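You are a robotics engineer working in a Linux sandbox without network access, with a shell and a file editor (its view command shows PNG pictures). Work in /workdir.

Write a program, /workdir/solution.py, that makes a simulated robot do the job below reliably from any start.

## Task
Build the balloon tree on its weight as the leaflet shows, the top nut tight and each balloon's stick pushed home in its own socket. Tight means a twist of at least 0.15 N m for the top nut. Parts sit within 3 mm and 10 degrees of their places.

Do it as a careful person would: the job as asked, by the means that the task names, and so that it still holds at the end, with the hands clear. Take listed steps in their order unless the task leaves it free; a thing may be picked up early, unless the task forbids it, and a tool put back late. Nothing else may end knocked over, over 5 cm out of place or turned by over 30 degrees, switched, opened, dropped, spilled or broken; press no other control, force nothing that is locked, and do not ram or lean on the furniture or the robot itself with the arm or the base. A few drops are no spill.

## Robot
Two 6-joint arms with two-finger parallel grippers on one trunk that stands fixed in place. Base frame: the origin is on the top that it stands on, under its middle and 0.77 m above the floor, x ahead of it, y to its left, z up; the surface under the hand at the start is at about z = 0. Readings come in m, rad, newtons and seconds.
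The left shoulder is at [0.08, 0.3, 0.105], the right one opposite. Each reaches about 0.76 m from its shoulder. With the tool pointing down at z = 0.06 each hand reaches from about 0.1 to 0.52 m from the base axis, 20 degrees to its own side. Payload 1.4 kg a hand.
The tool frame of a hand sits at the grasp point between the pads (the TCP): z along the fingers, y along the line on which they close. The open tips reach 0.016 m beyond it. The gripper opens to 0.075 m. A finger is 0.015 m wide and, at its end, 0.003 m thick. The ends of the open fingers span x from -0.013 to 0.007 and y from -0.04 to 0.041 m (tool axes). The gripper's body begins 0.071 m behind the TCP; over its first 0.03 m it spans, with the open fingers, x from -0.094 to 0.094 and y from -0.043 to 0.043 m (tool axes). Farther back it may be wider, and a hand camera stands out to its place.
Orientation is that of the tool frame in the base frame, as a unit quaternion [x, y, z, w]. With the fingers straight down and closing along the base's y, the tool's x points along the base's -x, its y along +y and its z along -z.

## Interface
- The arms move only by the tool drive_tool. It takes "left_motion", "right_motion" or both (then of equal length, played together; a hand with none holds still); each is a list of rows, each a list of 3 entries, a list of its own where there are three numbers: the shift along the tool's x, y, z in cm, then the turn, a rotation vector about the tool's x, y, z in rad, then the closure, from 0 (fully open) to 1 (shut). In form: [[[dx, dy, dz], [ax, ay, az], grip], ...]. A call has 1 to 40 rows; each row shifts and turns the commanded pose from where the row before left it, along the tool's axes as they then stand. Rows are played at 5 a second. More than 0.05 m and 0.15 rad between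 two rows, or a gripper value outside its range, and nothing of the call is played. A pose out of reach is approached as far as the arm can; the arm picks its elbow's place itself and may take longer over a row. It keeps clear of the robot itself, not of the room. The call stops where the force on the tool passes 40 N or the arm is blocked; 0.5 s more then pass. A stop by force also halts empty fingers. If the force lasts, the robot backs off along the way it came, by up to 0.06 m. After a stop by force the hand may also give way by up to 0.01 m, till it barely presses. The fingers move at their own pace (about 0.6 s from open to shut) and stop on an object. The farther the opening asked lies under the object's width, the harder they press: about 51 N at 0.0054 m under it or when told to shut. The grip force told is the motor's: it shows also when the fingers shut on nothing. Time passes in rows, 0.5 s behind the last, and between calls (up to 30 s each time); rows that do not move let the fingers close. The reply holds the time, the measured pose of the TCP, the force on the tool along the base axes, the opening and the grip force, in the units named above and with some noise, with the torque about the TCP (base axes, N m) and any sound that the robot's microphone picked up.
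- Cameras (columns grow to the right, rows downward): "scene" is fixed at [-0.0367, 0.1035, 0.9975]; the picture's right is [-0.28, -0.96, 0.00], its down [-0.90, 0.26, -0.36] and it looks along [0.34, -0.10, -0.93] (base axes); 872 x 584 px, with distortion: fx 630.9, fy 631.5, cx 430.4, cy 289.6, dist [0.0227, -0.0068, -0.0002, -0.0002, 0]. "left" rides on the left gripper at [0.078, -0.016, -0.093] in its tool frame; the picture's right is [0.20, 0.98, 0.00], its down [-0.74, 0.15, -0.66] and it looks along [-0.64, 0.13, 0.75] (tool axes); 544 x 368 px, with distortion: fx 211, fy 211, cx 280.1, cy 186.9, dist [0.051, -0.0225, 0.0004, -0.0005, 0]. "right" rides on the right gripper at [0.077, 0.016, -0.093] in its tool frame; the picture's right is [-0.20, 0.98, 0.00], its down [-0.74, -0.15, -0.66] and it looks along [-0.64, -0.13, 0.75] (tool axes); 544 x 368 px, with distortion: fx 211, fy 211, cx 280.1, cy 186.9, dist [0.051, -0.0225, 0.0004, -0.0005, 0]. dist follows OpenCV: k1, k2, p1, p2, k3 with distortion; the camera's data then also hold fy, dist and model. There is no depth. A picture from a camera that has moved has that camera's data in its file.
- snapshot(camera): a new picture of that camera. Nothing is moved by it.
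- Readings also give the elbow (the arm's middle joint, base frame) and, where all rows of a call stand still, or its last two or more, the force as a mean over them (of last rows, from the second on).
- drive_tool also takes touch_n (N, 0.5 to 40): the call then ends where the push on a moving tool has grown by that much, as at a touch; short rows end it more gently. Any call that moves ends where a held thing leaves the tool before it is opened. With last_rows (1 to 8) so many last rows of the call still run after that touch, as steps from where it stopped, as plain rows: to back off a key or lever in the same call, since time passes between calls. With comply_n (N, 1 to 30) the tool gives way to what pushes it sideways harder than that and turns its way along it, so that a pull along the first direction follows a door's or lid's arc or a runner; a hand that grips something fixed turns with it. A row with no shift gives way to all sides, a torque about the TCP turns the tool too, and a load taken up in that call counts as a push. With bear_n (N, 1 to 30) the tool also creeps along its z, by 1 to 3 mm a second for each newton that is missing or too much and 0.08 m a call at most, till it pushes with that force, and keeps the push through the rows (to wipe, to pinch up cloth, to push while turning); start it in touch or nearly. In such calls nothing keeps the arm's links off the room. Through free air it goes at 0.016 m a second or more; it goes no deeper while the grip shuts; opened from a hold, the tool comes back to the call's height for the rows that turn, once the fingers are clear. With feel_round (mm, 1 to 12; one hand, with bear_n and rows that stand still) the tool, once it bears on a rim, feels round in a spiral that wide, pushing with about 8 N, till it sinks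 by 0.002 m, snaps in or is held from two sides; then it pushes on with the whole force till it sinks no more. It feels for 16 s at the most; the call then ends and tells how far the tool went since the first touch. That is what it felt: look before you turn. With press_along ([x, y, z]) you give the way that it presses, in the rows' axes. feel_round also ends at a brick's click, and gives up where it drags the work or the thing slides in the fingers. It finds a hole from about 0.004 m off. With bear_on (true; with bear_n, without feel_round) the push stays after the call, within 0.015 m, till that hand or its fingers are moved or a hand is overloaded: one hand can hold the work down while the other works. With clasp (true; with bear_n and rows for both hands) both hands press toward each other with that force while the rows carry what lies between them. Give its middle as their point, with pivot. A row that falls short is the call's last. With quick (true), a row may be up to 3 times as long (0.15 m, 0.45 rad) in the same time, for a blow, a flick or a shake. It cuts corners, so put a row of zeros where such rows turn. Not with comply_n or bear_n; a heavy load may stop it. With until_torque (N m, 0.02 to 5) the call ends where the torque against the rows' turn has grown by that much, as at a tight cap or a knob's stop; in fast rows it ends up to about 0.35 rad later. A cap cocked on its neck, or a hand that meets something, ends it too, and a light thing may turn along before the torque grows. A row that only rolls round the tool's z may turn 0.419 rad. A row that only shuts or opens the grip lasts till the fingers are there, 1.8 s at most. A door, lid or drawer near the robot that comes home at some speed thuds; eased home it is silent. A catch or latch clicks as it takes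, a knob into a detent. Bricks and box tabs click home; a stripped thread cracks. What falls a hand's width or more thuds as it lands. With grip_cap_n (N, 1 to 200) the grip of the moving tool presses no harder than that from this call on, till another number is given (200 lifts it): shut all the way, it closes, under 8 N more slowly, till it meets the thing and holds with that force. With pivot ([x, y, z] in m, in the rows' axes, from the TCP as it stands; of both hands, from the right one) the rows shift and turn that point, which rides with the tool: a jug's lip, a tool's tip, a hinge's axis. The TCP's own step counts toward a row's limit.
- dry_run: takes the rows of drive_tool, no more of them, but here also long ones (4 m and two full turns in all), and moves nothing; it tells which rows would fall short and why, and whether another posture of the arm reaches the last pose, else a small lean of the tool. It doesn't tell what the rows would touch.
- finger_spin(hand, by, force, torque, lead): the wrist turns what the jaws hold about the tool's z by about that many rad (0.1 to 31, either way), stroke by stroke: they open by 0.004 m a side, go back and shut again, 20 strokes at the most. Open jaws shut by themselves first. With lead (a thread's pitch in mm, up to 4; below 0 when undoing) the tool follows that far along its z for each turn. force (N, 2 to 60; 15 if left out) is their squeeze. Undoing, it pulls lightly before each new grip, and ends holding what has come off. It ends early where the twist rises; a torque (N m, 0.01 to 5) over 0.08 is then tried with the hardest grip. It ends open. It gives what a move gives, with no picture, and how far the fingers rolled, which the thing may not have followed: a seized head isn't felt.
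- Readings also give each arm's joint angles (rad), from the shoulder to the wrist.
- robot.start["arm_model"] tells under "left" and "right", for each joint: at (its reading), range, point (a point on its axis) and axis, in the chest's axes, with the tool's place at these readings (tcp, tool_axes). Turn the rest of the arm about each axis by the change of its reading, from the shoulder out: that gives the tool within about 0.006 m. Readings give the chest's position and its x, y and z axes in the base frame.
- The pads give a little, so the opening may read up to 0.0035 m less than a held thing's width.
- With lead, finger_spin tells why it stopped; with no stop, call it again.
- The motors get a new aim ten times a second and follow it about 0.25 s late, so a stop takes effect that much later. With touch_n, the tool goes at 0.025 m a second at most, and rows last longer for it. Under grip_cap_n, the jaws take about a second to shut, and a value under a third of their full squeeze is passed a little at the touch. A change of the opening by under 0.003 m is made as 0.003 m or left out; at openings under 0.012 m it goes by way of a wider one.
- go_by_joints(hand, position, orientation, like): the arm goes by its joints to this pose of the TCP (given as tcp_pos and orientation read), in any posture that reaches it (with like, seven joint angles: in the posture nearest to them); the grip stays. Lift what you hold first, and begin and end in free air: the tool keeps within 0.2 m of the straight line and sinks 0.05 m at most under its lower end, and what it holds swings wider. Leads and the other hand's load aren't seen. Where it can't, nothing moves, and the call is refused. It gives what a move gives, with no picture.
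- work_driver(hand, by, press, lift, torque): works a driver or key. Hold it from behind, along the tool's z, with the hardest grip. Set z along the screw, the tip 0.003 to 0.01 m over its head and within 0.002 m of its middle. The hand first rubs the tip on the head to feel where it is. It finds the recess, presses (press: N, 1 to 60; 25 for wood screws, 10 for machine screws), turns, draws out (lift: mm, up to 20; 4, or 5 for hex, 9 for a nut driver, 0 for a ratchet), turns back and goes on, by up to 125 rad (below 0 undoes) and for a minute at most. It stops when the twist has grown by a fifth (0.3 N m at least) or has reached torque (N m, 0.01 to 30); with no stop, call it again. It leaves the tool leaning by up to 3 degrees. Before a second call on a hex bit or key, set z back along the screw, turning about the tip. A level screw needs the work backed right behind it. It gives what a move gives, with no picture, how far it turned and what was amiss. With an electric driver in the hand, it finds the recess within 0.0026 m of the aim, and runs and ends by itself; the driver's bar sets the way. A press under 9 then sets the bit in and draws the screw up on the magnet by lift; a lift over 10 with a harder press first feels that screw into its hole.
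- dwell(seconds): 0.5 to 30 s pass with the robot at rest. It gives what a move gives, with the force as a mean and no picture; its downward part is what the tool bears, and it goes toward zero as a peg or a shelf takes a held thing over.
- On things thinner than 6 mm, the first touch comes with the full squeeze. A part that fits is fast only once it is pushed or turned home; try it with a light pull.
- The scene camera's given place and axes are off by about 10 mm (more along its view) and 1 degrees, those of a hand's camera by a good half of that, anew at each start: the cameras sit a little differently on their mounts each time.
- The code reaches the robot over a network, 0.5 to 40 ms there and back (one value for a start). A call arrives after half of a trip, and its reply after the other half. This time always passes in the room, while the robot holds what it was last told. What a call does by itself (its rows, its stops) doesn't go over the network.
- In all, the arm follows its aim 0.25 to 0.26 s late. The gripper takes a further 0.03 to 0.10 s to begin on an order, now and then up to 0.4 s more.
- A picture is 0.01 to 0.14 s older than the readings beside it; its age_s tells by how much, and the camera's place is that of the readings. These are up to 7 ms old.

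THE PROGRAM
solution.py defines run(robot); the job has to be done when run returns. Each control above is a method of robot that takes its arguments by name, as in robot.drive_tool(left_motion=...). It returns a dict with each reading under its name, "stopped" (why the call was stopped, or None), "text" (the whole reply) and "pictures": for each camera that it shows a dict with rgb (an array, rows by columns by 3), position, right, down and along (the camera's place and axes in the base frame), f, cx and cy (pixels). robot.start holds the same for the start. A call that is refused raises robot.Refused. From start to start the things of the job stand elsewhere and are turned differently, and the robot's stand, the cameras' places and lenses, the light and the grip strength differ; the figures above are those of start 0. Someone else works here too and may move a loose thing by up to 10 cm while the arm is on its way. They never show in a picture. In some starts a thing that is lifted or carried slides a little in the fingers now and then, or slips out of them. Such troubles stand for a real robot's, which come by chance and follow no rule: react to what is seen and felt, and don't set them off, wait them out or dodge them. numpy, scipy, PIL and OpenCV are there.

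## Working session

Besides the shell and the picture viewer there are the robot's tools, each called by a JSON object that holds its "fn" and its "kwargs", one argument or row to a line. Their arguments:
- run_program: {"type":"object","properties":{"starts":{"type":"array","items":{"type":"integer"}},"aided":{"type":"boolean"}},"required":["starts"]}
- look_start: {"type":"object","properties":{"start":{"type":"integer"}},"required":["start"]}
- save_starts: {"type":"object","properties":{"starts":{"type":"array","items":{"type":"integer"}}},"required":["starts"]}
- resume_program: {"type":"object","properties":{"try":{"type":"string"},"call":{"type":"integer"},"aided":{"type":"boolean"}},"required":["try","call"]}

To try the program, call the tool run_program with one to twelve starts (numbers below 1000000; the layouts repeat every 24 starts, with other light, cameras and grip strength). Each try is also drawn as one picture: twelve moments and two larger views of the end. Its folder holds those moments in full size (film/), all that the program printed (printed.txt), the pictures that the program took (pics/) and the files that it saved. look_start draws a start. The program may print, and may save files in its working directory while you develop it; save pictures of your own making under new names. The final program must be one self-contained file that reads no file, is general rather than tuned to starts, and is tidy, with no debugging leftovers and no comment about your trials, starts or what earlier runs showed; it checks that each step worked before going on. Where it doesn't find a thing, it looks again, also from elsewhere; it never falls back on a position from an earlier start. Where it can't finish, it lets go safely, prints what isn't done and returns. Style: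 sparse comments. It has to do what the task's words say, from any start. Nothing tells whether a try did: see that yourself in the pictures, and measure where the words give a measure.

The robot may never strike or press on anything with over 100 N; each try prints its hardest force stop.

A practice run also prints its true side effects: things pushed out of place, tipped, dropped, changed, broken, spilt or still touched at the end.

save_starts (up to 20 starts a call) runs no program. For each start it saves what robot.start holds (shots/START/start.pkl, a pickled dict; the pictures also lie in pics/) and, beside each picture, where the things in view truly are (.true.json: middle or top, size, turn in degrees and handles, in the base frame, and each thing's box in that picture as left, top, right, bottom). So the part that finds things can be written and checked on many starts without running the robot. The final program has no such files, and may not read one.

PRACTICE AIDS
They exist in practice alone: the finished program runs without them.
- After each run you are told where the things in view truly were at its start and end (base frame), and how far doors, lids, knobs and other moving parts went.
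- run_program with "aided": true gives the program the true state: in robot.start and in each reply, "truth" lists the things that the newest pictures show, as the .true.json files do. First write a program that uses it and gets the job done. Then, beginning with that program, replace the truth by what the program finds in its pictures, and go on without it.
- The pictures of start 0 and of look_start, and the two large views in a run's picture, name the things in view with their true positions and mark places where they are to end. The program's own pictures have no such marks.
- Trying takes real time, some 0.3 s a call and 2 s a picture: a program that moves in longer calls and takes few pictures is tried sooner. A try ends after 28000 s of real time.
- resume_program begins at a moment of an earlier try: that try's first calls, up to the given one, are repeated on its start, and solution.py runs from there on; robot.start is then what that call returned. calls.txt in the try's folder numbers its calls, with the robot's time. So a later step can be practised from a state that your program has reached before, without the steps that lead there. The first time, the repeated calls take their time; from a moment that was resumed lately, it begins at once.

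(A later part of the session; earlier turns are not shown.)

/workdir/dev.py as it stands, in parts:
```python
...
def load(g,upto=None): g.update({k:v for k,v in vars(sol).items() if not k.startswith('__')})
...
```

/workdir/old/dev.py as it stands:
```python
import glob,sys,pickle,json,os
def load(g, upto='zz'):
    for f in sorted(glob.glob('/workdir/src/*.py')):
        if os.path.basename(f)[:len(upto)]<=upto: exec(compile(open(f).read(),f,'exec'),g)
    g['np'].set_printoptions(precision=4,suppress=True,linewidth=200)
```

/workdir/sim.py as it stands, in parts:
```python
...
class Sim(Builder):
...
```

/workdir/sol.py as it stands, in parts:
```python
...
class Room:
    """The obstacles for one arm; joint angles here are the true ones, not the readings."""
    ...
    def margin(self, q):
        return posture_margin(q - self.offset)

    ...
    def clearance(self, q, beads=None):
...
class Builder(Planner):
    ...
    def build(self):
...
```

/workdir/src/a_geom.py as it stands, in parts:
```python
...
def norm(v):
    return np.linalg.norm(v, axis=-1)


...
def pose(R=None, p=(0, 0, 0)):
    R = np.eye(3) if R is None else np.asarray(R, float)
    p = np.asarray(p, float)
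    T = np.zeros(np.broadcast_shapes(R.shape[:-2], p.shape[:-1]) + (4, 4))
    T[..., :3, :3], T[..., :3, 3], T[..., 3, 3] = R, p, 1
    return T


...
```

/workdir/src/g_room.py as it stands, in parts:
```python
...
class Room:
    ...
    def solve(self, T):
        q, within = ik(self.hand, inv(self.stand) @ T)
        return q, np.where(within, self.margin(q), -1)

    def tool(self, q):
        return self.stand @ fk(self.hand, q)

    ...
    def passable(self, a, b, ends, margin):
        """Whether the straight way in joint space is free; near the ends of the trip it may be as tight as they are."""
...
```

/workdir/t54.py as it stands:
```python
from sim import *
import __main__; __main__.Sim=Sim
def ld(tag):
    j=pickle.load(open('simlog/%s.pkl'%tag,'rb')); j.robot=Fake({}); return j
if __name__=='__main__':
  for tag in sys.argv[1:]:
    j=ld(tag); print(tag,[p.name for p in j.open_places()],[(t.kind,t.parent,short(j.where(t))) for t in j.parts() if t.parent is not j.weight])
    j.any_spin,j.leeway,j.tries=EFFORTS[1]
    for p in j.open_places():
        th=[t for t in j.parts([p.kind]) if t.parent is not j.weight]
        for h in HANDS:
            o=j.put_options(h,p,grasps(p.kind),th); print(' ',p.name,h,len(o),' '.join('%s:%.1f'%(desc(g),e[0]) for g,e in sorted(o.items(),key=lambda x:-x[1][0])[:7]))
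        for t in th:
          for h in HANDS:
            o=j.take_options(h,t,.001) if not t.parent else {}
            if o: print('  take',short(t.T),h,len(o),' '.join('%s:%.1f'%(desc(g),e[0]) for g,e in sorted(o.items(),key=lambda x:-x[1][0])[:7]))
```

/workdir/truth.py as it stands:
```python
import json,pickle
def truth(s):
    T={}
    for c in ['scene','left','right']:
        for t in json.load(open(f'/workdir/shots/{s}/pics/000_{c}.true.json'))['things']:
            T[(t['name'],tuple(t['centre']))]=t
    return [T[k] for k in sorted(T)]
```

View /workdir/start0/pics/000_scene.png

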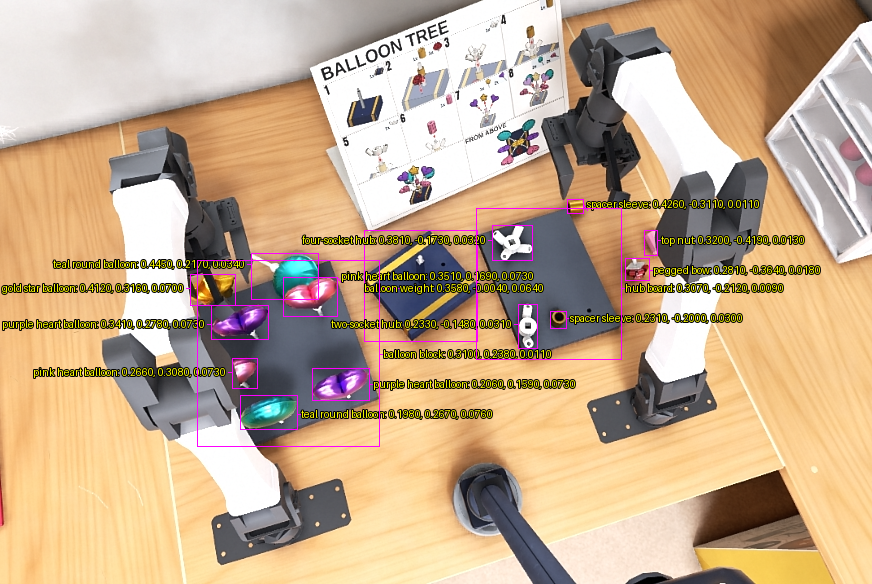

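```bash
cd /workdir && cat x.py && for n in 0 1 4; do echo == $n; tail -12 simlog/${n}_0.txt | cut -c1-220; done
```

```text
"""Dev harness: logging wrappers, checkpoints, resume."""
import dev,pickle,os,sys,glob,traceback,resource; from sol import *
import sol
from off import KIND,draw
T0=time.time()
U=np.array([1e3,1e3,1e3,57.3,57.3,57.3])
TROUBLE=[0,5]; WALL=[3300]; LOG=[None]; DEPTH=[0]; PICS=[True]
def say(*a):
    s='  '*DEPTH[0]+' '.join(str(x) for x in a)
    if LOG[0]: LOG[0].write(s+'\n'); LOG[0].flush()
    else: print(s)
dev.print=say
def now(job):
    r=job.robot
    return '#%d t%.0f'%(r.n,next((l[2]['t'] for l in r.log[::-1] if 't' in l[2]),0)) if r is not None and hasattr(r,'log') else ''
def save(job,tag=None):
    r=job.robot
    if r.log and 't' not in r.log[-1][2]: job.call('dwell',seconds=.5)
    job.robot=None; tag=tag or 'ck%04d'%r.n
    job.rng=RNG.bit_generator.state; pickle.dump((r.n,job),open(tag+'.pkl','wb')); job.robot=r
    if r.log: open('ck.txt','a').write('%s %d %.3f %s\n'%(tag,r.n,r.log[-1][2]['t'],key(r.log[-1][2])))
def key(r): return ','.join('%.3f'%x for h in HANDS for x in r[h+'_tcp_pos'])
def offline(run,tag):
    if isinstance(tag,int): tag='ck%04d'%tag
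    return pickle.load(open('/workdir/runs/%s/%s.pkl'%(run,tag),'rb'))[1]
def resumed(robot):
    S=os.getcwd().split('_')[-1]; best=None; k=np.array(key(robot.start).split(','),float)
    for f in sorted(glob.glob('/workdir/runs/*_%s/ck.txt'%S)):
        for l in open(f):
            tag,n,t,kk=l.split(); d=abs(float(t)-robot.start['t'])/100+np.abs(np.array(kk.split(','),float)-k).max()
            if best is None or d<=best[0]: best=d,os.path.dirname(f)+'/'+tag+'.pkl'
    n,job=pickle.load(open(best[1],'rb')); job.robot=dev.Rec(robot,n); RNG.bit_generator.state=job.rng; say('resumed',best); return job
def desc(g):
    z=(inv(g.spot)@g.G)[:3,2]; return '%s/a%d/z%.0f'%(g.name,np.degrees(np.arctan2(z[0],-z[2])),g.spot[2,3]*1e3)
def short(a):
    if isinstance(a,Thing): return a.kind
    if isinstance(a,Place): return '<%s>'%a.name
    if isinstance(a,Grasp): return desc(a)
    if isinstance(a,np.ndarray): return str((a[:3,3]*1e3).round().astype(int)) if a.shape==(4,4) else str(a.round(3)) if a.size<7 else '..'
    if isinstance(a,(list,tuple)): return '('+' '.join(map(short,a[:7]))+')'
    if isinstance(a,float): return '%.4g'%a
    if isinstance(a,(Shape,Shot)): return '.'
    return str(a)
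def true(job,*kinds): return ' | '.join('%s %s y%s t%s'%(KIND[t['name']],[round(c*1e3) for c in t['centre']],t.get('yaw'),t.get('tilt')) for t in job.robot.truth or [] if KIND.get(t['name']) in kinds)
def wrap_method(name,enter=True,after=None):
    cls=next(c for c in Builder.__mro__ if name in vars(c)); f=vars(cls)[name]
    def g(s,*a,**k):
        t0=time.process_time(); head='%s %s'%(name,' '.join(map(short,a)))
        if enter: say(head,now(s))
        DEPTH[0]+=1
        try: r=f(s,*a,**k)
        except Setback as e:
            if not getattr(e,'told',0): e.told=1; say('!! %s (in %s) %s'%(e,name,now(s)))
            raise
        finally: DEPTH[0]-=1
        if after: say(('  -> ' if enter else head+' -> ')+after(s,r,*a),'' if enter else now(s),'cpu%.0f'%(time.process_time()-t0) if time.process_time()-t0>3 else '')
        return r
    setattr(cls,name,g)
def arm(s,h): a=s.arms[h]; return 'gap%.1f F%s'%(a.gap*1e3,a.force.round().astype(int))
def rel(s,h,place,S): return 'rel%s %s'%((untwist(inv(s.site(place)@S)@s.where(s.held(h)))*U).round(1),arm(s,h))
for n in 'survey stand_weight take hand_over set_down screw_nut recover take_stock tour examine inspect look_over stand_down brace'.split(): wrap_method(n)
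wrap_method('put',True,lambda s,r,h,p:'off %s TRUE %s'%((untwist(inv(s.site(p))@s.where(s.placed[p]))*U).round(1),true(s,p.kind,'weight')))
wrap_method('best_stand',False,lambda s,r:'%s yaw %d from %s yaw %d, %s'%(short(r),np.degrees(heading(r[:3,0])),short(s.weight.T),np.degrees(heading(s.weight.T[:3,0])),np.round(max(s.debug[0])[2][::-1],2)))
wrap_method('choose',False,lambda s,r,*a:short(r)+' spin'*s.any_spin+' effort'*(s.tries>20))
wrap_method('locate',False,lambda s,r,b:'%s %s'%(r,short(b.T)))
wrap_method('gather',False,lambda s,r,*a:' '.join('%s%s/t%d'%(t.kind,short(t.T),np.degrees(angle(t.T[:3,2],EZ))) for t in r)+' missing %s'%s.missing())
wrap_method('line_up',False,lambda s,r,h,p,S,c:rel(s,h,p,S))
wrap_method('sink',False,lambda s,r,h,p,S,up,j:'%s %s'%(r,rel(s,h,p,S)))
_fi=Builder.feel_in
def feel_in(s,h,p,S):
    tr=[]; _o=s.offset
    def off(t,p,S):
        D=inv(s.site(p)@S)@s.where(t); b=apply(D,[0,0,t.shape.corners[:,2].min()]); tr.append('%.1f,%.1f,%.1f'%(b[0]*1e3,b[1]*1e3,(D[2,3]-p.depth)*1e3)); return _o(t,p,S)
    s.offset=off
    try: r=_fi(s,h,p,S)
    finally: del s.offset
    say('feel_in',r,' '.join(tr),arm(s,h),now(s)); return r
Builder.feel_in=feel_in
wrap_method('slide_home',False,lambda s,r,h,p,S,c:'%s %s'%(r,rel(s,h,p,S)))
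_ft=Handler.fetch
def fetch(s,h,t,g,T):
    _ft(s,h,t,g,T); say('fetched block %d/%.2f board %d/%.2f'%(s.block.seen,s.block.agreement,s.board.seen,s.board.agreement))
Handler.fetch=fetch
wrap_method('grip',False,lambda s,r,h,t,*a:arm(s,h))
wrap_method('tighten',False,lambda s,r,h,idle:'%s Mz %s'%(r,[l[2][h+'_wrist_torque'][2] for l in s.robot.log[-12:]]))
wrap_method('turn_nut',False,lambda s,r,*a:'%.2f'%r)
_cl=Handler.check_load
def check_load(s,h,*a):
    t=s.held(h); T=t.T
    try: _cl(s,h,*a)
    finally: say('load',t.kind,'moved',(untwist(t.T@inv(T))*U).round(1),arm(s,h))
Handler.check_load=check_load
_study=Watcher.study
def study(s,shots,things):
    lost=_study(s,shots,things); shown=list(dict.fromkeys([*things,*s.tree(),*lost]))
    if shots and shots[0].camera!='scene' or lost:
        say('look #%d %s:'%(s.robot.n,'+'.join(x.camera[0] for x in shots)),' '.join('%s %d/%.2f%s'%(t.kind,t.seen,t.agreement,'!'*(t in lost)) for t in shown if t.seen and (t in things or t in lost or t is s.weight or t.agreement<.15 and t.seen>40)))
    for x in shots if PICS[0] and len(shots)<5 else []:
        if x.camera=='scene' and not lost: continue
        es=[]; B=s.bodies(HANDS)+[(t.shape,s.where(t)) for t in s.world.things if t.parent in HANDS]
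        for t in shown:
            T=s.where(t); e=Edges(x,t.shape,T,x.bodies+[b for b in B if norm(b[1]-T).max()>1e-9])
            if e.count>2: e.place(T); e.search(np.full(e.count,1.5)); es.append(e)
        cv2.imwrite('look_%s.jpg'%x.n,draw(x,es,2 if x.camera!='scene' else 1.25))
    return lost
Watcher.study=study
_snap=Rig.snap
def snap(s,c):
    x=_snap(s,c); x.n='%d%s'%(s.robot.n,c[0])
    pickle.dump((x.n,c,x.stance,x.f,x.centre,x.k,x.gain,cv2.imencode('.png',x.rgb,[cv2.IMWRITE_PNG_COMPRESSION,1])[1]),open('raw_%s.pkl'%x.n,'wb')); return x
def raw(run,n):
    n,c,st,f,ce,k,gain,png=pickle.load(open('/workdir/runs/%s/raw_%s.pkl'%(run,n),'rb'))
    x=Shot(c,dict(rgb=cv2.imdecode(png,1),f=f[0],fy=f[1],cx=ce[0],cy=ce[1],dist=k,along=EZ,right=EX,position=0*EZ),st); x.gain,x.n=gain,n; return x
_play=Rig.play
def play(s,h,aims,**o):
    a=s.arms[h]; q0,a0,w0,n0=a.q,a.aim,a.way,s.robot.n; r=_play(s,h,aims,**o)
    pickle.dump(dict(n=s.robot.n,n0=n0,h=h,q0=q0,a0=a0,w0=w0,aims=np.array(aims),q=a.q,F=a.force,M=r[h+'_wrist_torque'],gap=a.gap,t=r['t'],by=[f.name for f in traceback.extract_stack(limit=9) if 'sol.py' in f.filename][::-1],truth=r.get('truth') if len(aims)>999 else None),open('moves.pkl','ab')); return r
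Rig.play=play
def moves(run):
    f=open('/workdir/runs/%s/moves.pkl'%run,'rb'); out=[]
    while True:
        try: out.append(pickle.load(f))
        except EOFError: return out
Rig.snap=snap
_adv=Builder.advance
def advance(s):
    save(s); say('== ck',now(s),'cpu %.0f wall %.0f'%(time.process_time(),time.time()-T0))
    if time.time()-T0>WALL[0]: raise RuntimeError('out of wall time')
    return _adv(s)
Builder.advance=advance
_rec=Builder.recover
def recover(s):
    TROUBLE[0]+=1
    if TROUBLE[0]>TROUBLE[1]: raise RuntimeError('too many setbacks')
    s.in_trouble=True; save(s); s.in_trouble=False; say('== ck (trouble)',now(s)); return _rec(s)
Builder.recover=recover
def shot_of(run,n,cam):
    import json; f='/workdir/runs/%s/pics/%03d_%s'%(run,n,cam); p=json.load(open(f+'.json')); p['rgb']=cv2.imread(f+'.png')[...,::-1]; return p
def full(robot,steps=None):
    LOG[0]=open('log.txt','w'); job=None
    try:
        if robot.start['t']>0: job=resumed(robot)
        else: job=Builder(dev.Rec(robot)); job.survey()
        if steps: steps(job)
        else:
            if getattr(job,'in_trouble',False): job.recover()
            job.build(); job.stand_down()
        print('undone',job.undone(),now(job),'cpu %.0f'%time.process_time(),'rss %d'%(resource.getrusage(0).ru_maxrss/1024))
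    except Exception:
        print(''.join(traceback.format_exc().splitlines(True)[-3:])); say(traceback.format_exc())
        if job: save(job,'crash')
== 0
  grip right bow dome/a-131/z8 [0 0 0] (right) 200 -> gap38.0 F[-1  0  0] #31 t0 
fetched block 0/0.00 board 0/0.00
choose (<bow>) (bow) ((False 0 14) (False 0.001 40)) -> (<bow> bow right held/a179/z0 None (dome/a0/z8 [394 -13 221])) #32 t0 
hand_over right dome/a0/z8 [394 -13 221] #32 t0
  grip left bow dome/a0/z8 [0 0 0] (left right) -> gap38.0 F[ 0  0 -1] #37 t0 
choose (<bow>) (bow) ((False 0 14) (False 0.001 40)) -> (<bow> bow left held/a0/z0 None None) #38 t0 
put left <bow> #38 t0
  !! no free way for the right arm (in put) #40 t0
recover  #40 t0
choose (<bow>) (bow) ((False 0 14) (False 0.001 40)) -> (<bow> bow left held/a0/z0 None None) #40 t0 
put left <bow> #40 t0
  !! no free way for the right arm (in put) #41 t0
== 1
recover  #192 t0
choose (<left purple heart>) (purple) ((False 0 14) (False 0.001 40)) -> None effort #192 t0 
choose (<left purple heart>) (purple) ((False 0.001 40)) -> None effort #192 t0 
choose (<left purple heart>) (purple) ((False 0.001 40)) -> None effort #192 t0 
choose (<left purple heart>) (purple) ((False 0.001 40)) -> None effort #192 t0 
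choose (<left purple heart>) (purple) ((False 0.001 40)) -> None effort #192 t0 
choose (<left purple heart>) (purple) ((False 0.001 40)) -> None effort #192 t0 
choose (<left purple heart>) (purple) ((False 0.001 40)) -> None effort #192 t0 
choose (<left purple heart>) (purple) ((False 0.001 40)) -> None effort #192 t0 
choose (<left purple heart>) (purple) ((True 0 14) (True 0.002 40)) -> (<left purple heart> purple left body/a-11/z106 [334 335   4] (stick/a-59/z41 [569  97 279])) spin effort #192 t0 
take left purple body/a-11/z106 [334 335   4] 6 #192 t0
  !! no free way for the left arm (in take) #192 t0
== 4
  line_up left <left purple heart> [0 0 0] (left right) -> rel[-0.1  0.1 22.   0.   0.  -0. ] gap31.0 F[0 1 0] #146 t0 
    feel_in True -0.1,0.1,4.0 -0.1,0.1,1.0 -0.1,0.1,-1.9 -0.1,0.1,-4.9 -0.1,0.1,-7.9 gap31.0 F[0 1 0] #150 t0
    sink left <left purple heart> [0 0 0] 0 1 -> True rel[-0.1  0.1 -1.   0.   0.  -0. ] gap31.0 F[0 1 0] #151 t0 
  slide_home left <left purple heart> [0 0 0] (left right) -> True rel[-0.1  0.1 -2.   0.   0.  -0. ] gap31.0 F[0 1 0] #153 t0 
  -> off [ 0.  0.  0. -0.  0. -0.] TRUE   
choose (<star> <right purple heart>) (star purple) ((False 0 14) (False 0.001 40)) -> (<right purple heart> purple left stick/a-35/z32 [201 225   4] (body/a-95/z106 [ 485 -153  147])) effort #155 t0 cpu3
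take left purple stick/a-35/z32 [201 225   4] 6 #155 t0
  !! no free way for the left arm (in take) #157 t0
recover  #157 t0
choose (<star> <right purple heart>) (star purple) ((False 0 14) (False 0.001 40)) -> (<right purple heart> purple left stick/a-35/z32 [201 225   4] (body/a-72/z106 [ 389 -245  152])) effort #157 t0 
take left purple stick/a-35/z32 [201 225   4] 6 #157 t0
  !! no free way for the left arm (in take) #157 t0
```

```bash
cd /workdir && export OMP_NUM_THREADS=1 OPENBLAS_NUM_THREADS=1 && cat > t55.py <<'E'
"""collect failing routes"""
from sim import *
import sim
cases=[]
_r=Room.route
def route(s,a,b,m=.02):
    t=time.process_time(); r=_r(s,a,b,m)
    if r is None or len(r)>3: cases.append((s,a,b,m,r is not None))
    return r
Room.route=route
if __name__=='__main__':
  import io,contextlib,__main__; __main__.Sim=Sim
  for n in map(int,sys.argv[2:]):
    LOG[0]=open('simlog/%d_0.txt'%n,'w'); j=Sim(n,0); j.tag='%d_0'%n
    try:
        with contextlib.redirect_stdout(io.StringIO()): j.build()
    except RuntimeError: pass
  pickle.dump(cases,open(sys.argv[1],'wb'))
  for s,a,b,m,ok in cases:
    if not ok: print(s.hand,m,a.round(2),b.round(2),s.clearance([a,b]).round(4),s.margin(np.array([a,b])).round(2))
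E
(python t55.py rt0.pkl 0 4 > o0.txt 2>&1 &  python t55.py rt1.pkl 1 3 > o1.txt 2>&1; wait); cat o0.txt o1.txt | cut -c1-200 | awk 'NR%3==1' | head -40
```

```text
right 0.02 [1.2  0.15 1.73 1.01 1.89 0.9 ] [-0.8  -0.37  1.62  1.26  1.57  0.  ] [0.008  0.0364] [0.5  0.25]
right 0.012 [-0.8  -0.37  1.62  1.26  1.57  0.  ] [ 1.5  -0.55  2.13  0.97  2.11 -0.14] [0.0364 0.0182] [0.25 0.21]
right 0.02 [-0.8  -0.37  1.62  1.26  1.57  0.  ] [ 1.41 -0.45  2.26  1.21  2.22  1.72] [0.0364 0.0266] [0.25 0.2 ]
right 0.02 [-0.8  -0.37  1.62  1.26  1.57  0.  ] [ 1.41 -0.45  2.26  1.21  2.22  1.72] [0.0364 0.0266] [0.25 0.2 ]
left 0.02 [ 1.42 -0.44  1.97  1.04  2.08  0.87] [ 0.06 -0.3   2.    1.25  0.7  -1.87] [0.0213 0.0316] [0.37 0.19]
```

```bash
cd /workdir && cat src/a_geom.py | sed -n 1,177p
```

```text
import time
from functools import partial
from itertools import islice

import cv2
import numpy as np
from scipy import ndimage, optimize
from scipy.spatial import ConvexHull
from scipy.spatial.transform import Rotation

PI = np.pi
EX, EY, EZ = np.eye(3)


# ---------------------------------------------------------------- geometry

def unit(v):
    v = np.asarray(v, float)
    return v / np.maximum(np.linalg.norm(v, axis=-1, keepdims=True), 1e-12)


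def norm(v):
    return np.linalg.norm(v, axis=-1)


def wrap(a, period=2 * PI):
    return (a + period / 2) % period - period / 2


def axis_turn(k, a):
    a = np.asarray(a, float)
    R = np.zeros(a.shape + (3, 3))
    i, j = (k + 1) % 3, (k + 2) % 3
    R[..., k, k] = 1
    R[..., i, i] = R[..., j, j] = np.cos(a)
    R[..., j, i] = np.sin(a)
    R[..., i, j] = -R[..., j, i]
    return R


def rx(a):
    return axis_turn(0, a)


def ry(a):
    return axis_turn(1, a)


def rz(a):
    return axis_turn(2, a)


def rexp(v):
    return cv2.Rodrigues(np.asarray(v, float).reshape(3, 1))[0]


def rlog(R):
    return Rotation.from_matrix(R).as_rotvec()


def pose(R=None, p=(0, 0, 0)):
    R = np.eye(3) if R is None else np.asarray(R, float)
    p = np.asarray(p, float)
    T = np.zeros(np.broadcast_shapes(R.shape[:-2], p.shape[:-1]) + (4, 4))
    T[..., :3, :3], T[..., :3, 3], T[..., 3, 3] = R, p, 1
    return T


def inv(T):
    Rt = np.swapaxes(T[..., :3, :3], -1, -2)
    return pose(Rt, -(Rt @ T[..., :3, 3:])[..., 0])


def apply(T, P):
    return np.asarray(P, float) @ np.swapaxes(T[..., :3, :3], -1, -2) + (
        T[..., None, :3, 3] if T.ndim > 2 else T[:3, 3])


def shifted(T, d):
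    return pose(None, d) @ T


def twist(x):
    return pose(rexp(x[3:]), x[:3])


def untwist(T):
    return np.r_[T[:3, 3], rlog(T[:3, :3])]


def frame(z, x):
    z = unit(z)
    y = unit(np.cross(z, x))
    return np.stack([np.cross(y, z), y, np.broadcast_to(z, y.shape)], -1)


def swing(a, b):
    """The shortest rotation that takes direction a to direction b."""
    n = np.cross(unit(a), unit(b))
    return rexp(unit(n) * np.arctan2(norm(n), unit(a) @ unit(b)))


def angle(a, b):
    return np.arccos(np.clip(np.sum(unit(a) * unit(b), -1), -1, 1))


def heading(v):
    return np.arctan2(v[..., 1], v[..., 0])


def blend(A, B, s):
    w = rlog(A[:3, :3].T @ B[:3, :3])
    return pose(A[:3, :3] @ rexp(w * s), A[:3, 3] + s * (B[:3, 3] - A[:3, 3]))


# ---------------------------------------------------------------- arm kinematics

BASE = np.array([0.06, -0.3, 0.105])
UPPER, FOREARM, WRIST = 0.264, np.array([-0.06, 0, 0.245]), 0.074
TCP = np.array([0.044, 0, 0.1663])
Q_LOW = np.array([-2.583, -1.536, 0.035, -1.536, 0.035, -2.059])
Q_HIGH = np.array([3.019, 2.059, 3.054, 1.536, 3.107, 2.059])
MIRROR = np.diag([1., -1, 1, 1])


def mirrored(hand, T):
    return MIRROR @ T @ MIRROR if hand == 'left' else T


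def links(hand, q):
    """Frames of the six links; the last one is the tool's."""
    q = np.asarray(q, float)
    R1 = rz(q[..., 0])
    R2 = R1 @ ry(q[..., 1])
    R3 = R2 @ ry(q[..., 2])
    R4 = R3 @ ry(q[..., 3])
    R5 = R4 @ rx(q[..., 4] - PI / 2)
    R6 = R5 @ rz(q[..., 5])
    p2 = BASE + 0.02 * R1[..., 0]
    p3 = p2 + UPPER * R2[..., 2]
    p4 = p3 + R3 @ FOREARM
    p5 = p4 + WRIST * R4[..., 2]
    chain = zip((R1, R2, R3, R4, R5, R6), (BASE, p2, p3, p4, p5, p5 + R6 @ TCP))
    return [mirrored(hand, pose(R, p)) for R, p in chain]


def fk(hand, q):
    return links(hand, q)[5]


def ik(hand, T):
    """Joint angles for tool poses, and whether these lie within the arm's length."""
    T = mirrored(hand, T)
    R = T[..., :3, :3]
    w = T[..., :3, 3] - R @ TCP - BASE
    q1 = heading(w)
    L = rz(-q1) @ R
    side = -np.arcsin(np.clip(L[..., 1, 2], -1, 1))
    pitch = wrap(np.arctan2(L[..., 0, 2], L[..., 2, 2]) - 2) + 2
    M = rx(-side) @ ry(-pitch) @ L
    q6 = np.arctan2(M[..., 1, 0], M[..., 0, 0])
    r = np.hypot(w[..., 0], w[..., 1]) - 0.02 - WRIST * np.sin(pitch)
    z = w[..., 2] - WRIST * np.cos(pitch)
    fore = norm(FOREARM)
    c = (r * r + z * z - UPPER ** 2 - fore ** 2) / (2 * UPPER * fore)
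    bend = np.arccos(np.clip(c, -1, 1))
    q2 = np.arctan2(r, z) - np.arctan2(fore * np.sin(bend), UPPER + fore * np.cos(bend))
    q3 = bend + np.arctan2(-FOREARM[0], FOREARM[2])
    q = np.stack([q1, q2, q3, pitch - q2 - q3, side + PI / 2, q6], -1)
    return q, np.abs(c) < 1


def jacobian(hand, q):
    """Shift and turn of the tool (base axes) for each joint."""
    T = fk(hand, np.vstack([q, q + 1e-5 * np.eye(6)]))
    turn = Rotation.from_matrix(T[1:, :3, :3] @ T[0, :3, :3].T).as_rotvec()
    return np.hstack([T[1:, :3, 3] - T[0, :3, 3], turn]).T / 1e-5
```

```bash
cd /workdir && export OMP_NUM_THREADS=1 OPENBLAS_NUM_THREADS=1 && cat ed.py && python - <<'E'
from ed import *
s=open('src/g_room.py').read()
i=s.index('    def route(')
s=s[:i]+'''    def step_out(self, q):
        """A posture near q in which the arm is freer."""
        n, T = 40, self.tool(q)
        size = RNG.uniform(0.3, 1.6)
        turns = Rotation.from_rotvec(RNG.normal(size=(n, 3)) * 0.09 * size).as_matrix()
        shifts = (RNG.normal(size=(n, 3)) * 0.014 + RNG.random((n, 1)) * 0.04 * EZ - RNG.random((n, 1)) * 0.03 * T[:3, 2]) * size
        near = np.vstack([self.solve(pose(None, shifts) @ T @ pose(turns))[0], q + RNG.normal(size=(n // 2, 6)) * 0.1 * size])
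        worth = np.minimum(self.clearance(near), 0.15 * self.margin(near) + 0.01) + 0.1 * self.tool(near)[:, 2, 3]
        return near[np.argmax(worth)]

    def route(self, start, goal, margin=0.02, tries=200):
        """Waypoints from start to goal (two trees grown toward each other), or None."""
        ends = list(zip((start, goal), self.clearance([start, goal])))

        def free(a, b):
            return self.passable(a, b, ends, margin)

        if free(start, goal):
            return [start, goal]
        trees = [[[start]], [[goal]]]
        for k in range(tries):
            mine, other = trees[k % 2], trees[1 - k % 2]
            if k < 16 or k % 6 < 2:
                path = mine[-1 if k < 16 else RNG.integers(len(mine))]
                aim = self.step_out(path[-1])
            else:
                aim = start + RNG.random(6) * (goal - start) + RNG.normal(size=6) * [0.3, 0.3, 0.4, 0.4, 0.4, 0.5] - [0, 0.15, 0.15, 0, 0, 0]
                if k % 6 < 4:
                    aim[1:4] = RNG.uniform([-0.7, 0.7, 0.3], [0, 1.5, 1.4])
                path = min(mine, key=lambda p: norm(p[-1] - aim))
                aim = path[-1] + (aim - path[-1]) * min(1, RNG.uniform(0.3, 1) / norm(aim - path[-1]))
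            if not free(path[-1], aim):
                continue
            mine.append(path + [aim])
            for back in sorted(other, key=lambda p: norm(p[-1] - aim))[:2]:
                if free(aim, back[-1]):
                    way = (mine[-1] + back[::-1])[::-1 if k % 2 else 1]
                    short = [0]
                    while short[-1] < len(way) - 1:
                        short.append(next(j for j in range(len(way) - 1, short[-1], -1) if j == short[-1] + 1 or free(way[short[-1]], way[j])))
                    return [way[j] for j in short]
        return None
'''
open('src/g_room.py','w').write(s)
E
cat > t56.py <<'E'
from sim import *
cases=pickle.load(open('rt0.pkl','rb'))+pickle.load(open('rt1.pkl','rb'))
for s,a,b,m,ok in cases:
    out=[]
    for k in range(4):
        t=time.process_time(); r=s.route(a,b,m); out.append('%s/%.1f'%(r and len(r),time.process_time()-t))
    print(s.hand,m,ok,s.clearance([a,b]).round(3),*out)
E
python t56.py
```

```text
def sub(f,a,b):
    s=open('/workdir/src/'+f).read(); assert s.count(a)==1,(f,a,s.count(a)); open('/workdir/src/'+f,'w').write(s.replace(a,b))
def between(f,a,b,new):
    s=open('/workdir/src/'+f).read(); assert s.count(a)==1,(f,a,s.count(a)); i=s.index(a); j=s.index(b,i+1) if b else len(s); open('/workdir/src/'+f,'w').write(s[:i]+new+s[j:])
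right 0.02 False [0.008 0.036] 4/1.1 3/0.6 4/0.4 None/0.7
left 0.02 True [0.007 0.03 ] 4/0.3 4/0.1 5/0.1 4/0.0
right 0.02 False [0.036 0.018] 4/0.3 5/0.1 4/0.1 5/0.1
right 0.02 False [0.036 0.018] 5/0.1 4/0.5 4/0.2 5/0.1
right 0.012 False [0.036 0.018] 4/0.1 4/0.1 4/0.1 4/0.1
right 0.02 False [0.036 0.018] 3/0.1 5/0.1 4/0.1 5/0.1
right 0.008 False [0.036 0.018] 4/0.1 4/0.1 4/0.1 4/0.1
right 0.02 False [0.036 0.027] None/0.9 6/0.3 None/0.9 None/1.0
right 0.02 False [0.036 0.027] 5/0.2 5/0.4 5/0.8 5/0.2
right 0.012 False [0.036 0.027] 4/0.8 5/0.2 4/0.6 5/0.3
right 0.02 False [0.036 0.027] 4/0.2 5/0.5 5/0.3 None/1.0
right 0.008 False [0.036 0.027] 5/0.2 4/0.4 4/0.6 5/0.3
right 0.02 True [0.014 0.012] 4/0.0 3/0.0 4/0.0 4/0.0
right 0.02 True [0.021 0.028] 4/0.0 4/0.1 5/0.1 4/0.0
right 0.02 True [0.018 0.012] 4/0.1 4/0.1 4/0.1 4/0.1
left 0.02 True [0.019 0.019] 4/0.1 4/0.1 4/0.1 4/0.0
right 0.02 True [0.01  0.025] 4/0.0 4/0.1 4/0.0 4/0.0
left 0.02 True [0.019 0.036] 3/0.0 3/0.0 3/0.0 3/0.0
left 0.02 True [0.021 0.019] 4/0.1 4/0.0 4/0.1 4/0.0
left 0.02 True [0.009 0.025] 4/0.0 4/0.0 4/0.1 4/0.0
right 0.02 True [0.032 0.023] 4/0.1 6/0.2 4/0.2 4/0.2
right 0.02 True [0.024 0.025] 4/0.0 4/0.0 4/0.0 4/0.1
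right 0.02 True [0.021 0.012] 4/0.0 4/0.1 4/0.1 4/0.1
right 0.02 True [0.003 0.029] 5/0.2 5/0.1 5/0.1 4/0.1
right 0.02 True [0.014 0.006] 4/0.1 4/0.1 4/0.0 4/0.1
right 0.02 True [0.017 0.012] 3/0.0 3/0.0 4/0.0 3/0.0
left 0.02 True [0.025 0.019] 3/0.1 3/0.0 3/0.0 3/0.0
left 0.02 True [0.019 0.017] 4/0.1 4/0.1 4/0.1 3/0.0
left 0.02 True [0.008 0.012] 5/0.1 4/0.1 5/0.1 5/0.3
left 0.02 True [0.01  0.014] 4/0.1 5/0.1 4/0.1 4/0.0
left 0.02 True [0.013 0.035] 3/0.0 3/0.0 3/0.0 4/0.0
left 0.02 True [0.033 0.012] 4/0.1 4/0.1 4/0.1 4/0.0
right 0.02 True [0.013 0.006] 4/0.2 4/0.2 4/0.1 4/0.1
left 0.02 True [0.018 0.007] 3/0.0 4/0.1 4/0.1 3/0.1
right 0.02 True [0.05  0.012] 4/0.0 4/0.1 4/0.0 4/0.1
right 0.02 True [-0.003  0.008] 4/0.1 4/0.2 4/0.1 4/0.1
left 0.02 True [0.009 0.012] 4/0.1 5/0.2 4/0.1 4/0.2
right 0.02 True [0.039 0.02 ] 4/0.1 4/0.1 4/0.1 4/0.0
left 0.02 True [0.02  0.028] 4/0.1 4/0.1 4/0.1 4/0.1
left 0.02 True [0.026 0.023] 4/0.1 4/0.1 4/0.1 4/0.1
left 0.02 True [0.025 0.011] 5/0.1 4/0.1 4/0.1 4/0.1
left 0.02 True [0.035 0.012] 3/0.0 3/0.0 3/0.0 3/0.0
right 0.02 True [0.031 0.022] 5/0.1 5/0.1 4/0.3 4/0.1
right 0.02 True [0.023 0.027] 4/0.0 4/0.0 4/0.0 4/0.1
right 0.02 True [0.025 0.03 ] 6/0.2 3/0.1 4/0.0 4/0.1
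left 0.02 True [0.018 0.012] 5/0.1 5/0.1 4/0.1 5/0.1
left 0.02 False [0.006 0.036] 3/0.0 3/0.0 3/0.0 3/0.1
left 0.02 True [0.017 0.034] 4/0.0 3/0.1 4/0.0 4/0.0
left 0.02 True [0.017 0.013] 4/0.0 4/0.0 4/0.0 4/0.0
left 0.02 True [0.013 0.012] 4/0.0 4/0.1 4/0.1 4/0.1
right 0.02 True [0.019 0.031] 4/0.0 4/0.0 4/0.1 4/0.0
left 0.02 True [0.007 0.017] 4/0.0 4/0.1 4/0.0 4/0.1
right 0.02 True [0.015 0.014] 4/0.1 4/0.1 4/0.1 5/0.1
right 0.02 True [0.022 0.024] 4/0.0 4/0.0 4/0.1 3/0.1
left 0.02 True [0.009 0.013] 5/0.1 4/0.1 5/0.1 5/0.1
left 0.02 True [0.017 0.042] 3/0.0 4/0.0 4/0.0 4/0.1
right 0.02 True [0.041 0.012] 3/0.0 3/0.0 3/0.0 3/0.0
left 0.02 True [0.03  0.024] 4/0.0 4/0.1 4/0.1 4/0.1
left 0.02 True [0.024 0.031] 4/0.1 3/0.1 3/0.0 3/0.1
left 0.02 True [0.035 0.018] 4/0.1 4/0.1 4/0.0 4/0.0
left 0.02 True [0.019 0.006] 4/0.1 6/0.1 5/0.1 5/0.1
right 0.02 True [0.041 0.028] 3/0.0 3/0.1 3/0.0 4/0.0
right 0.02 True [0.028 0.023] 4/0.1 5/0.1 4/0.1 4/0.1
left 0.02 True [-0.007  0.024] 5/0.1 4/0.1 4/0.1 4/0.0
right 0.02 True [0.023 0.024] 4/0.0 4/0.0 4/0.0 4/0.0
right 0.02 True [0.014 0.019] 4/0.0 4/0.0 4/0.0 4/0.0
right 0.02 True [0.019 0.012] 3/0.1 4/0.0 3/0.0 4/0.0
left 0.02 True [0.036 0.021] 4/0.1 5/0.1 4/0.1 4/0.2
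left 0.02 False [0.021 0.032] 6/0.2 5/0.2 5/0.2 5/0.2
left 0.02 True [0.021 0.032] 6/0.2 4/0.2 5/0.2 5/0.2
right 0.02 True [0.019 0.04 ] 3/0.0 3/0.0 3/0.0 3/0.0
left 0.02 True [0.021 0.03 ] 4/0.0 4/0.0 4/0.1 4/0.0
left 0.02 True [0.031 0.025] 4/0.3 4/0.1 5/0.2 5/0.2
right 0.02 True [0.014 0.029] 3/0.0 3/0.0 3/0.0 4/0.0
left 0.02 True [0.029 0.019] 3/0.0 3/0.0 3/0.0 4/0.1
right 0.02 True [0.023 0.013] 4/0.0 4/0.1 4/0.0 4/0.0
left 0.02 True [0.018 0.023] 4/0.1 4/0.1 6/0.2 5/0.1
left 0.02 True [0.023 0.015] 4/0.1 4/0.0 4/0.1 4/0.1
left 0.02 True [0.017 0.05 ] 4/0.1 4/0.0 4/0.1 4/0.1
left 0.02 True [0.015 0.036] 4/0.0 4/0.1 5/0.2 4/0.1
left 0.02 True [0.018 0.019] 4/0.0 4/0.1 3/0.0 4/0.0
left 0.02 True [0.018 0.026] 4/0.0 5/0.0 4/0.1 3/0.0
left 0.02 True [0.017 0.023] 4/0.1 5/0.1 4/0.0 4/0.1
right 0.02 True [0.05  0.012] 3/0.0 3/0.0 3/0.0 3/0.0
right 0.02 True [0.01  0.014] 3/0.0 4/0.1 3/0.0 3/0.0
right 0.02 True [0.017 0.012] 5/0.1 4/0.1 4/0.1 4/0.1
left 0.02 True [0.017 0.012] 4/0.0 4/0.0 4/0.0 4/0.0
right 0.02 True [0.02  0.023] 4/0.1 4/0.1 4/0.1 4/0.1
right 0.02 False [0.036 0.014] 4/0.1 4/0.6 5/0.1 4/0.3
right 0.02 True [0.036 0.014] 6/0.2 4/0.1 4/0.1 5/0.4
right 0.02 True [0.004 0.012] 5/0.1 5/0.2 4/0.2 5/0.2
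left 0.02 True [0.05  0.028] 3/0.0 3/0.0 4/0.0 4/0.1
left 0.02 True [0.028 0.019] 5/0.1 5/0.1 5/0.1 4/0.1
left 0.02 True [0.018 0.013] 5/0.1 4/0.1 5/0.1 6/0.1
right 0.02 True [0.009 0.013] 5/0.1 6/0.1 6/0.1 5/0.2
left 0.02 True [0.02  0.021] 4/0.0 4/0.1 4/0.1 4/0.1
right 0.02 True [0.022 0.036] 3/0.0 3/0.0 3/0.0 3/0.0
```

```bash
cd /workdir && export OMP_NUM_THREADS=1 OPENBLAS_NUM_THREADS=1 && python t54.py 2_0 6_0 19_0 2>&1 | cut -c1-230
```

```text
2_0 ['right teal balloon'] [('teal', None, '[199 283   4]')]
  right teal balloon left 5 body/a59/z103:1.2 body/a48/z103:1.2 body/a72/z103:1.1 body/a84/z103:0.9 stick/a-35/z32:0.2
  right teal balloon right 0 
  take [199 283   4] left 2 stick/a-47/z32:0.4 stick/a-47/z32:0.4
6_0 ['right teal balloon'] [('teal', None, '[230 468   3]')]
  right teal balloon left 5 body/a59/z103:1.2 body/a48/z103:1.2 body/a72/z103:1.1 body/a36/z103:1.1 body/a84/z103:0.9
  right teal balloon right 0 
  take [230 468   3] left 10 stick/a84/z41:0.7 stick/a84/z32:0.7 stick/a96/z41:0.6 stick/a96/z32:0.5 stick/a72/z41:0.5 stick/a72/z32:0.5 stick/a84/z41:0.5
19_0 ['right pink heart'] [('pink', None, '[500 529   3]')]
  right pink heart left 5 body/a-24/z106:1.2 body/a-11/z106:1.2 body/a0/z106:1.0 body/a-35/z106:0.9 stick/a-35/z41:0.4
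  right pink heart right 0 
  take [500 529   3] left 6 stick/a-72/z41:0.7 stick/a-59/z41:0.6 stick/a-72/z32:0.6 stick/a-47/z41:0.6 stick/a-59/z32:0.5 stick/a-47/z32:0.5
```

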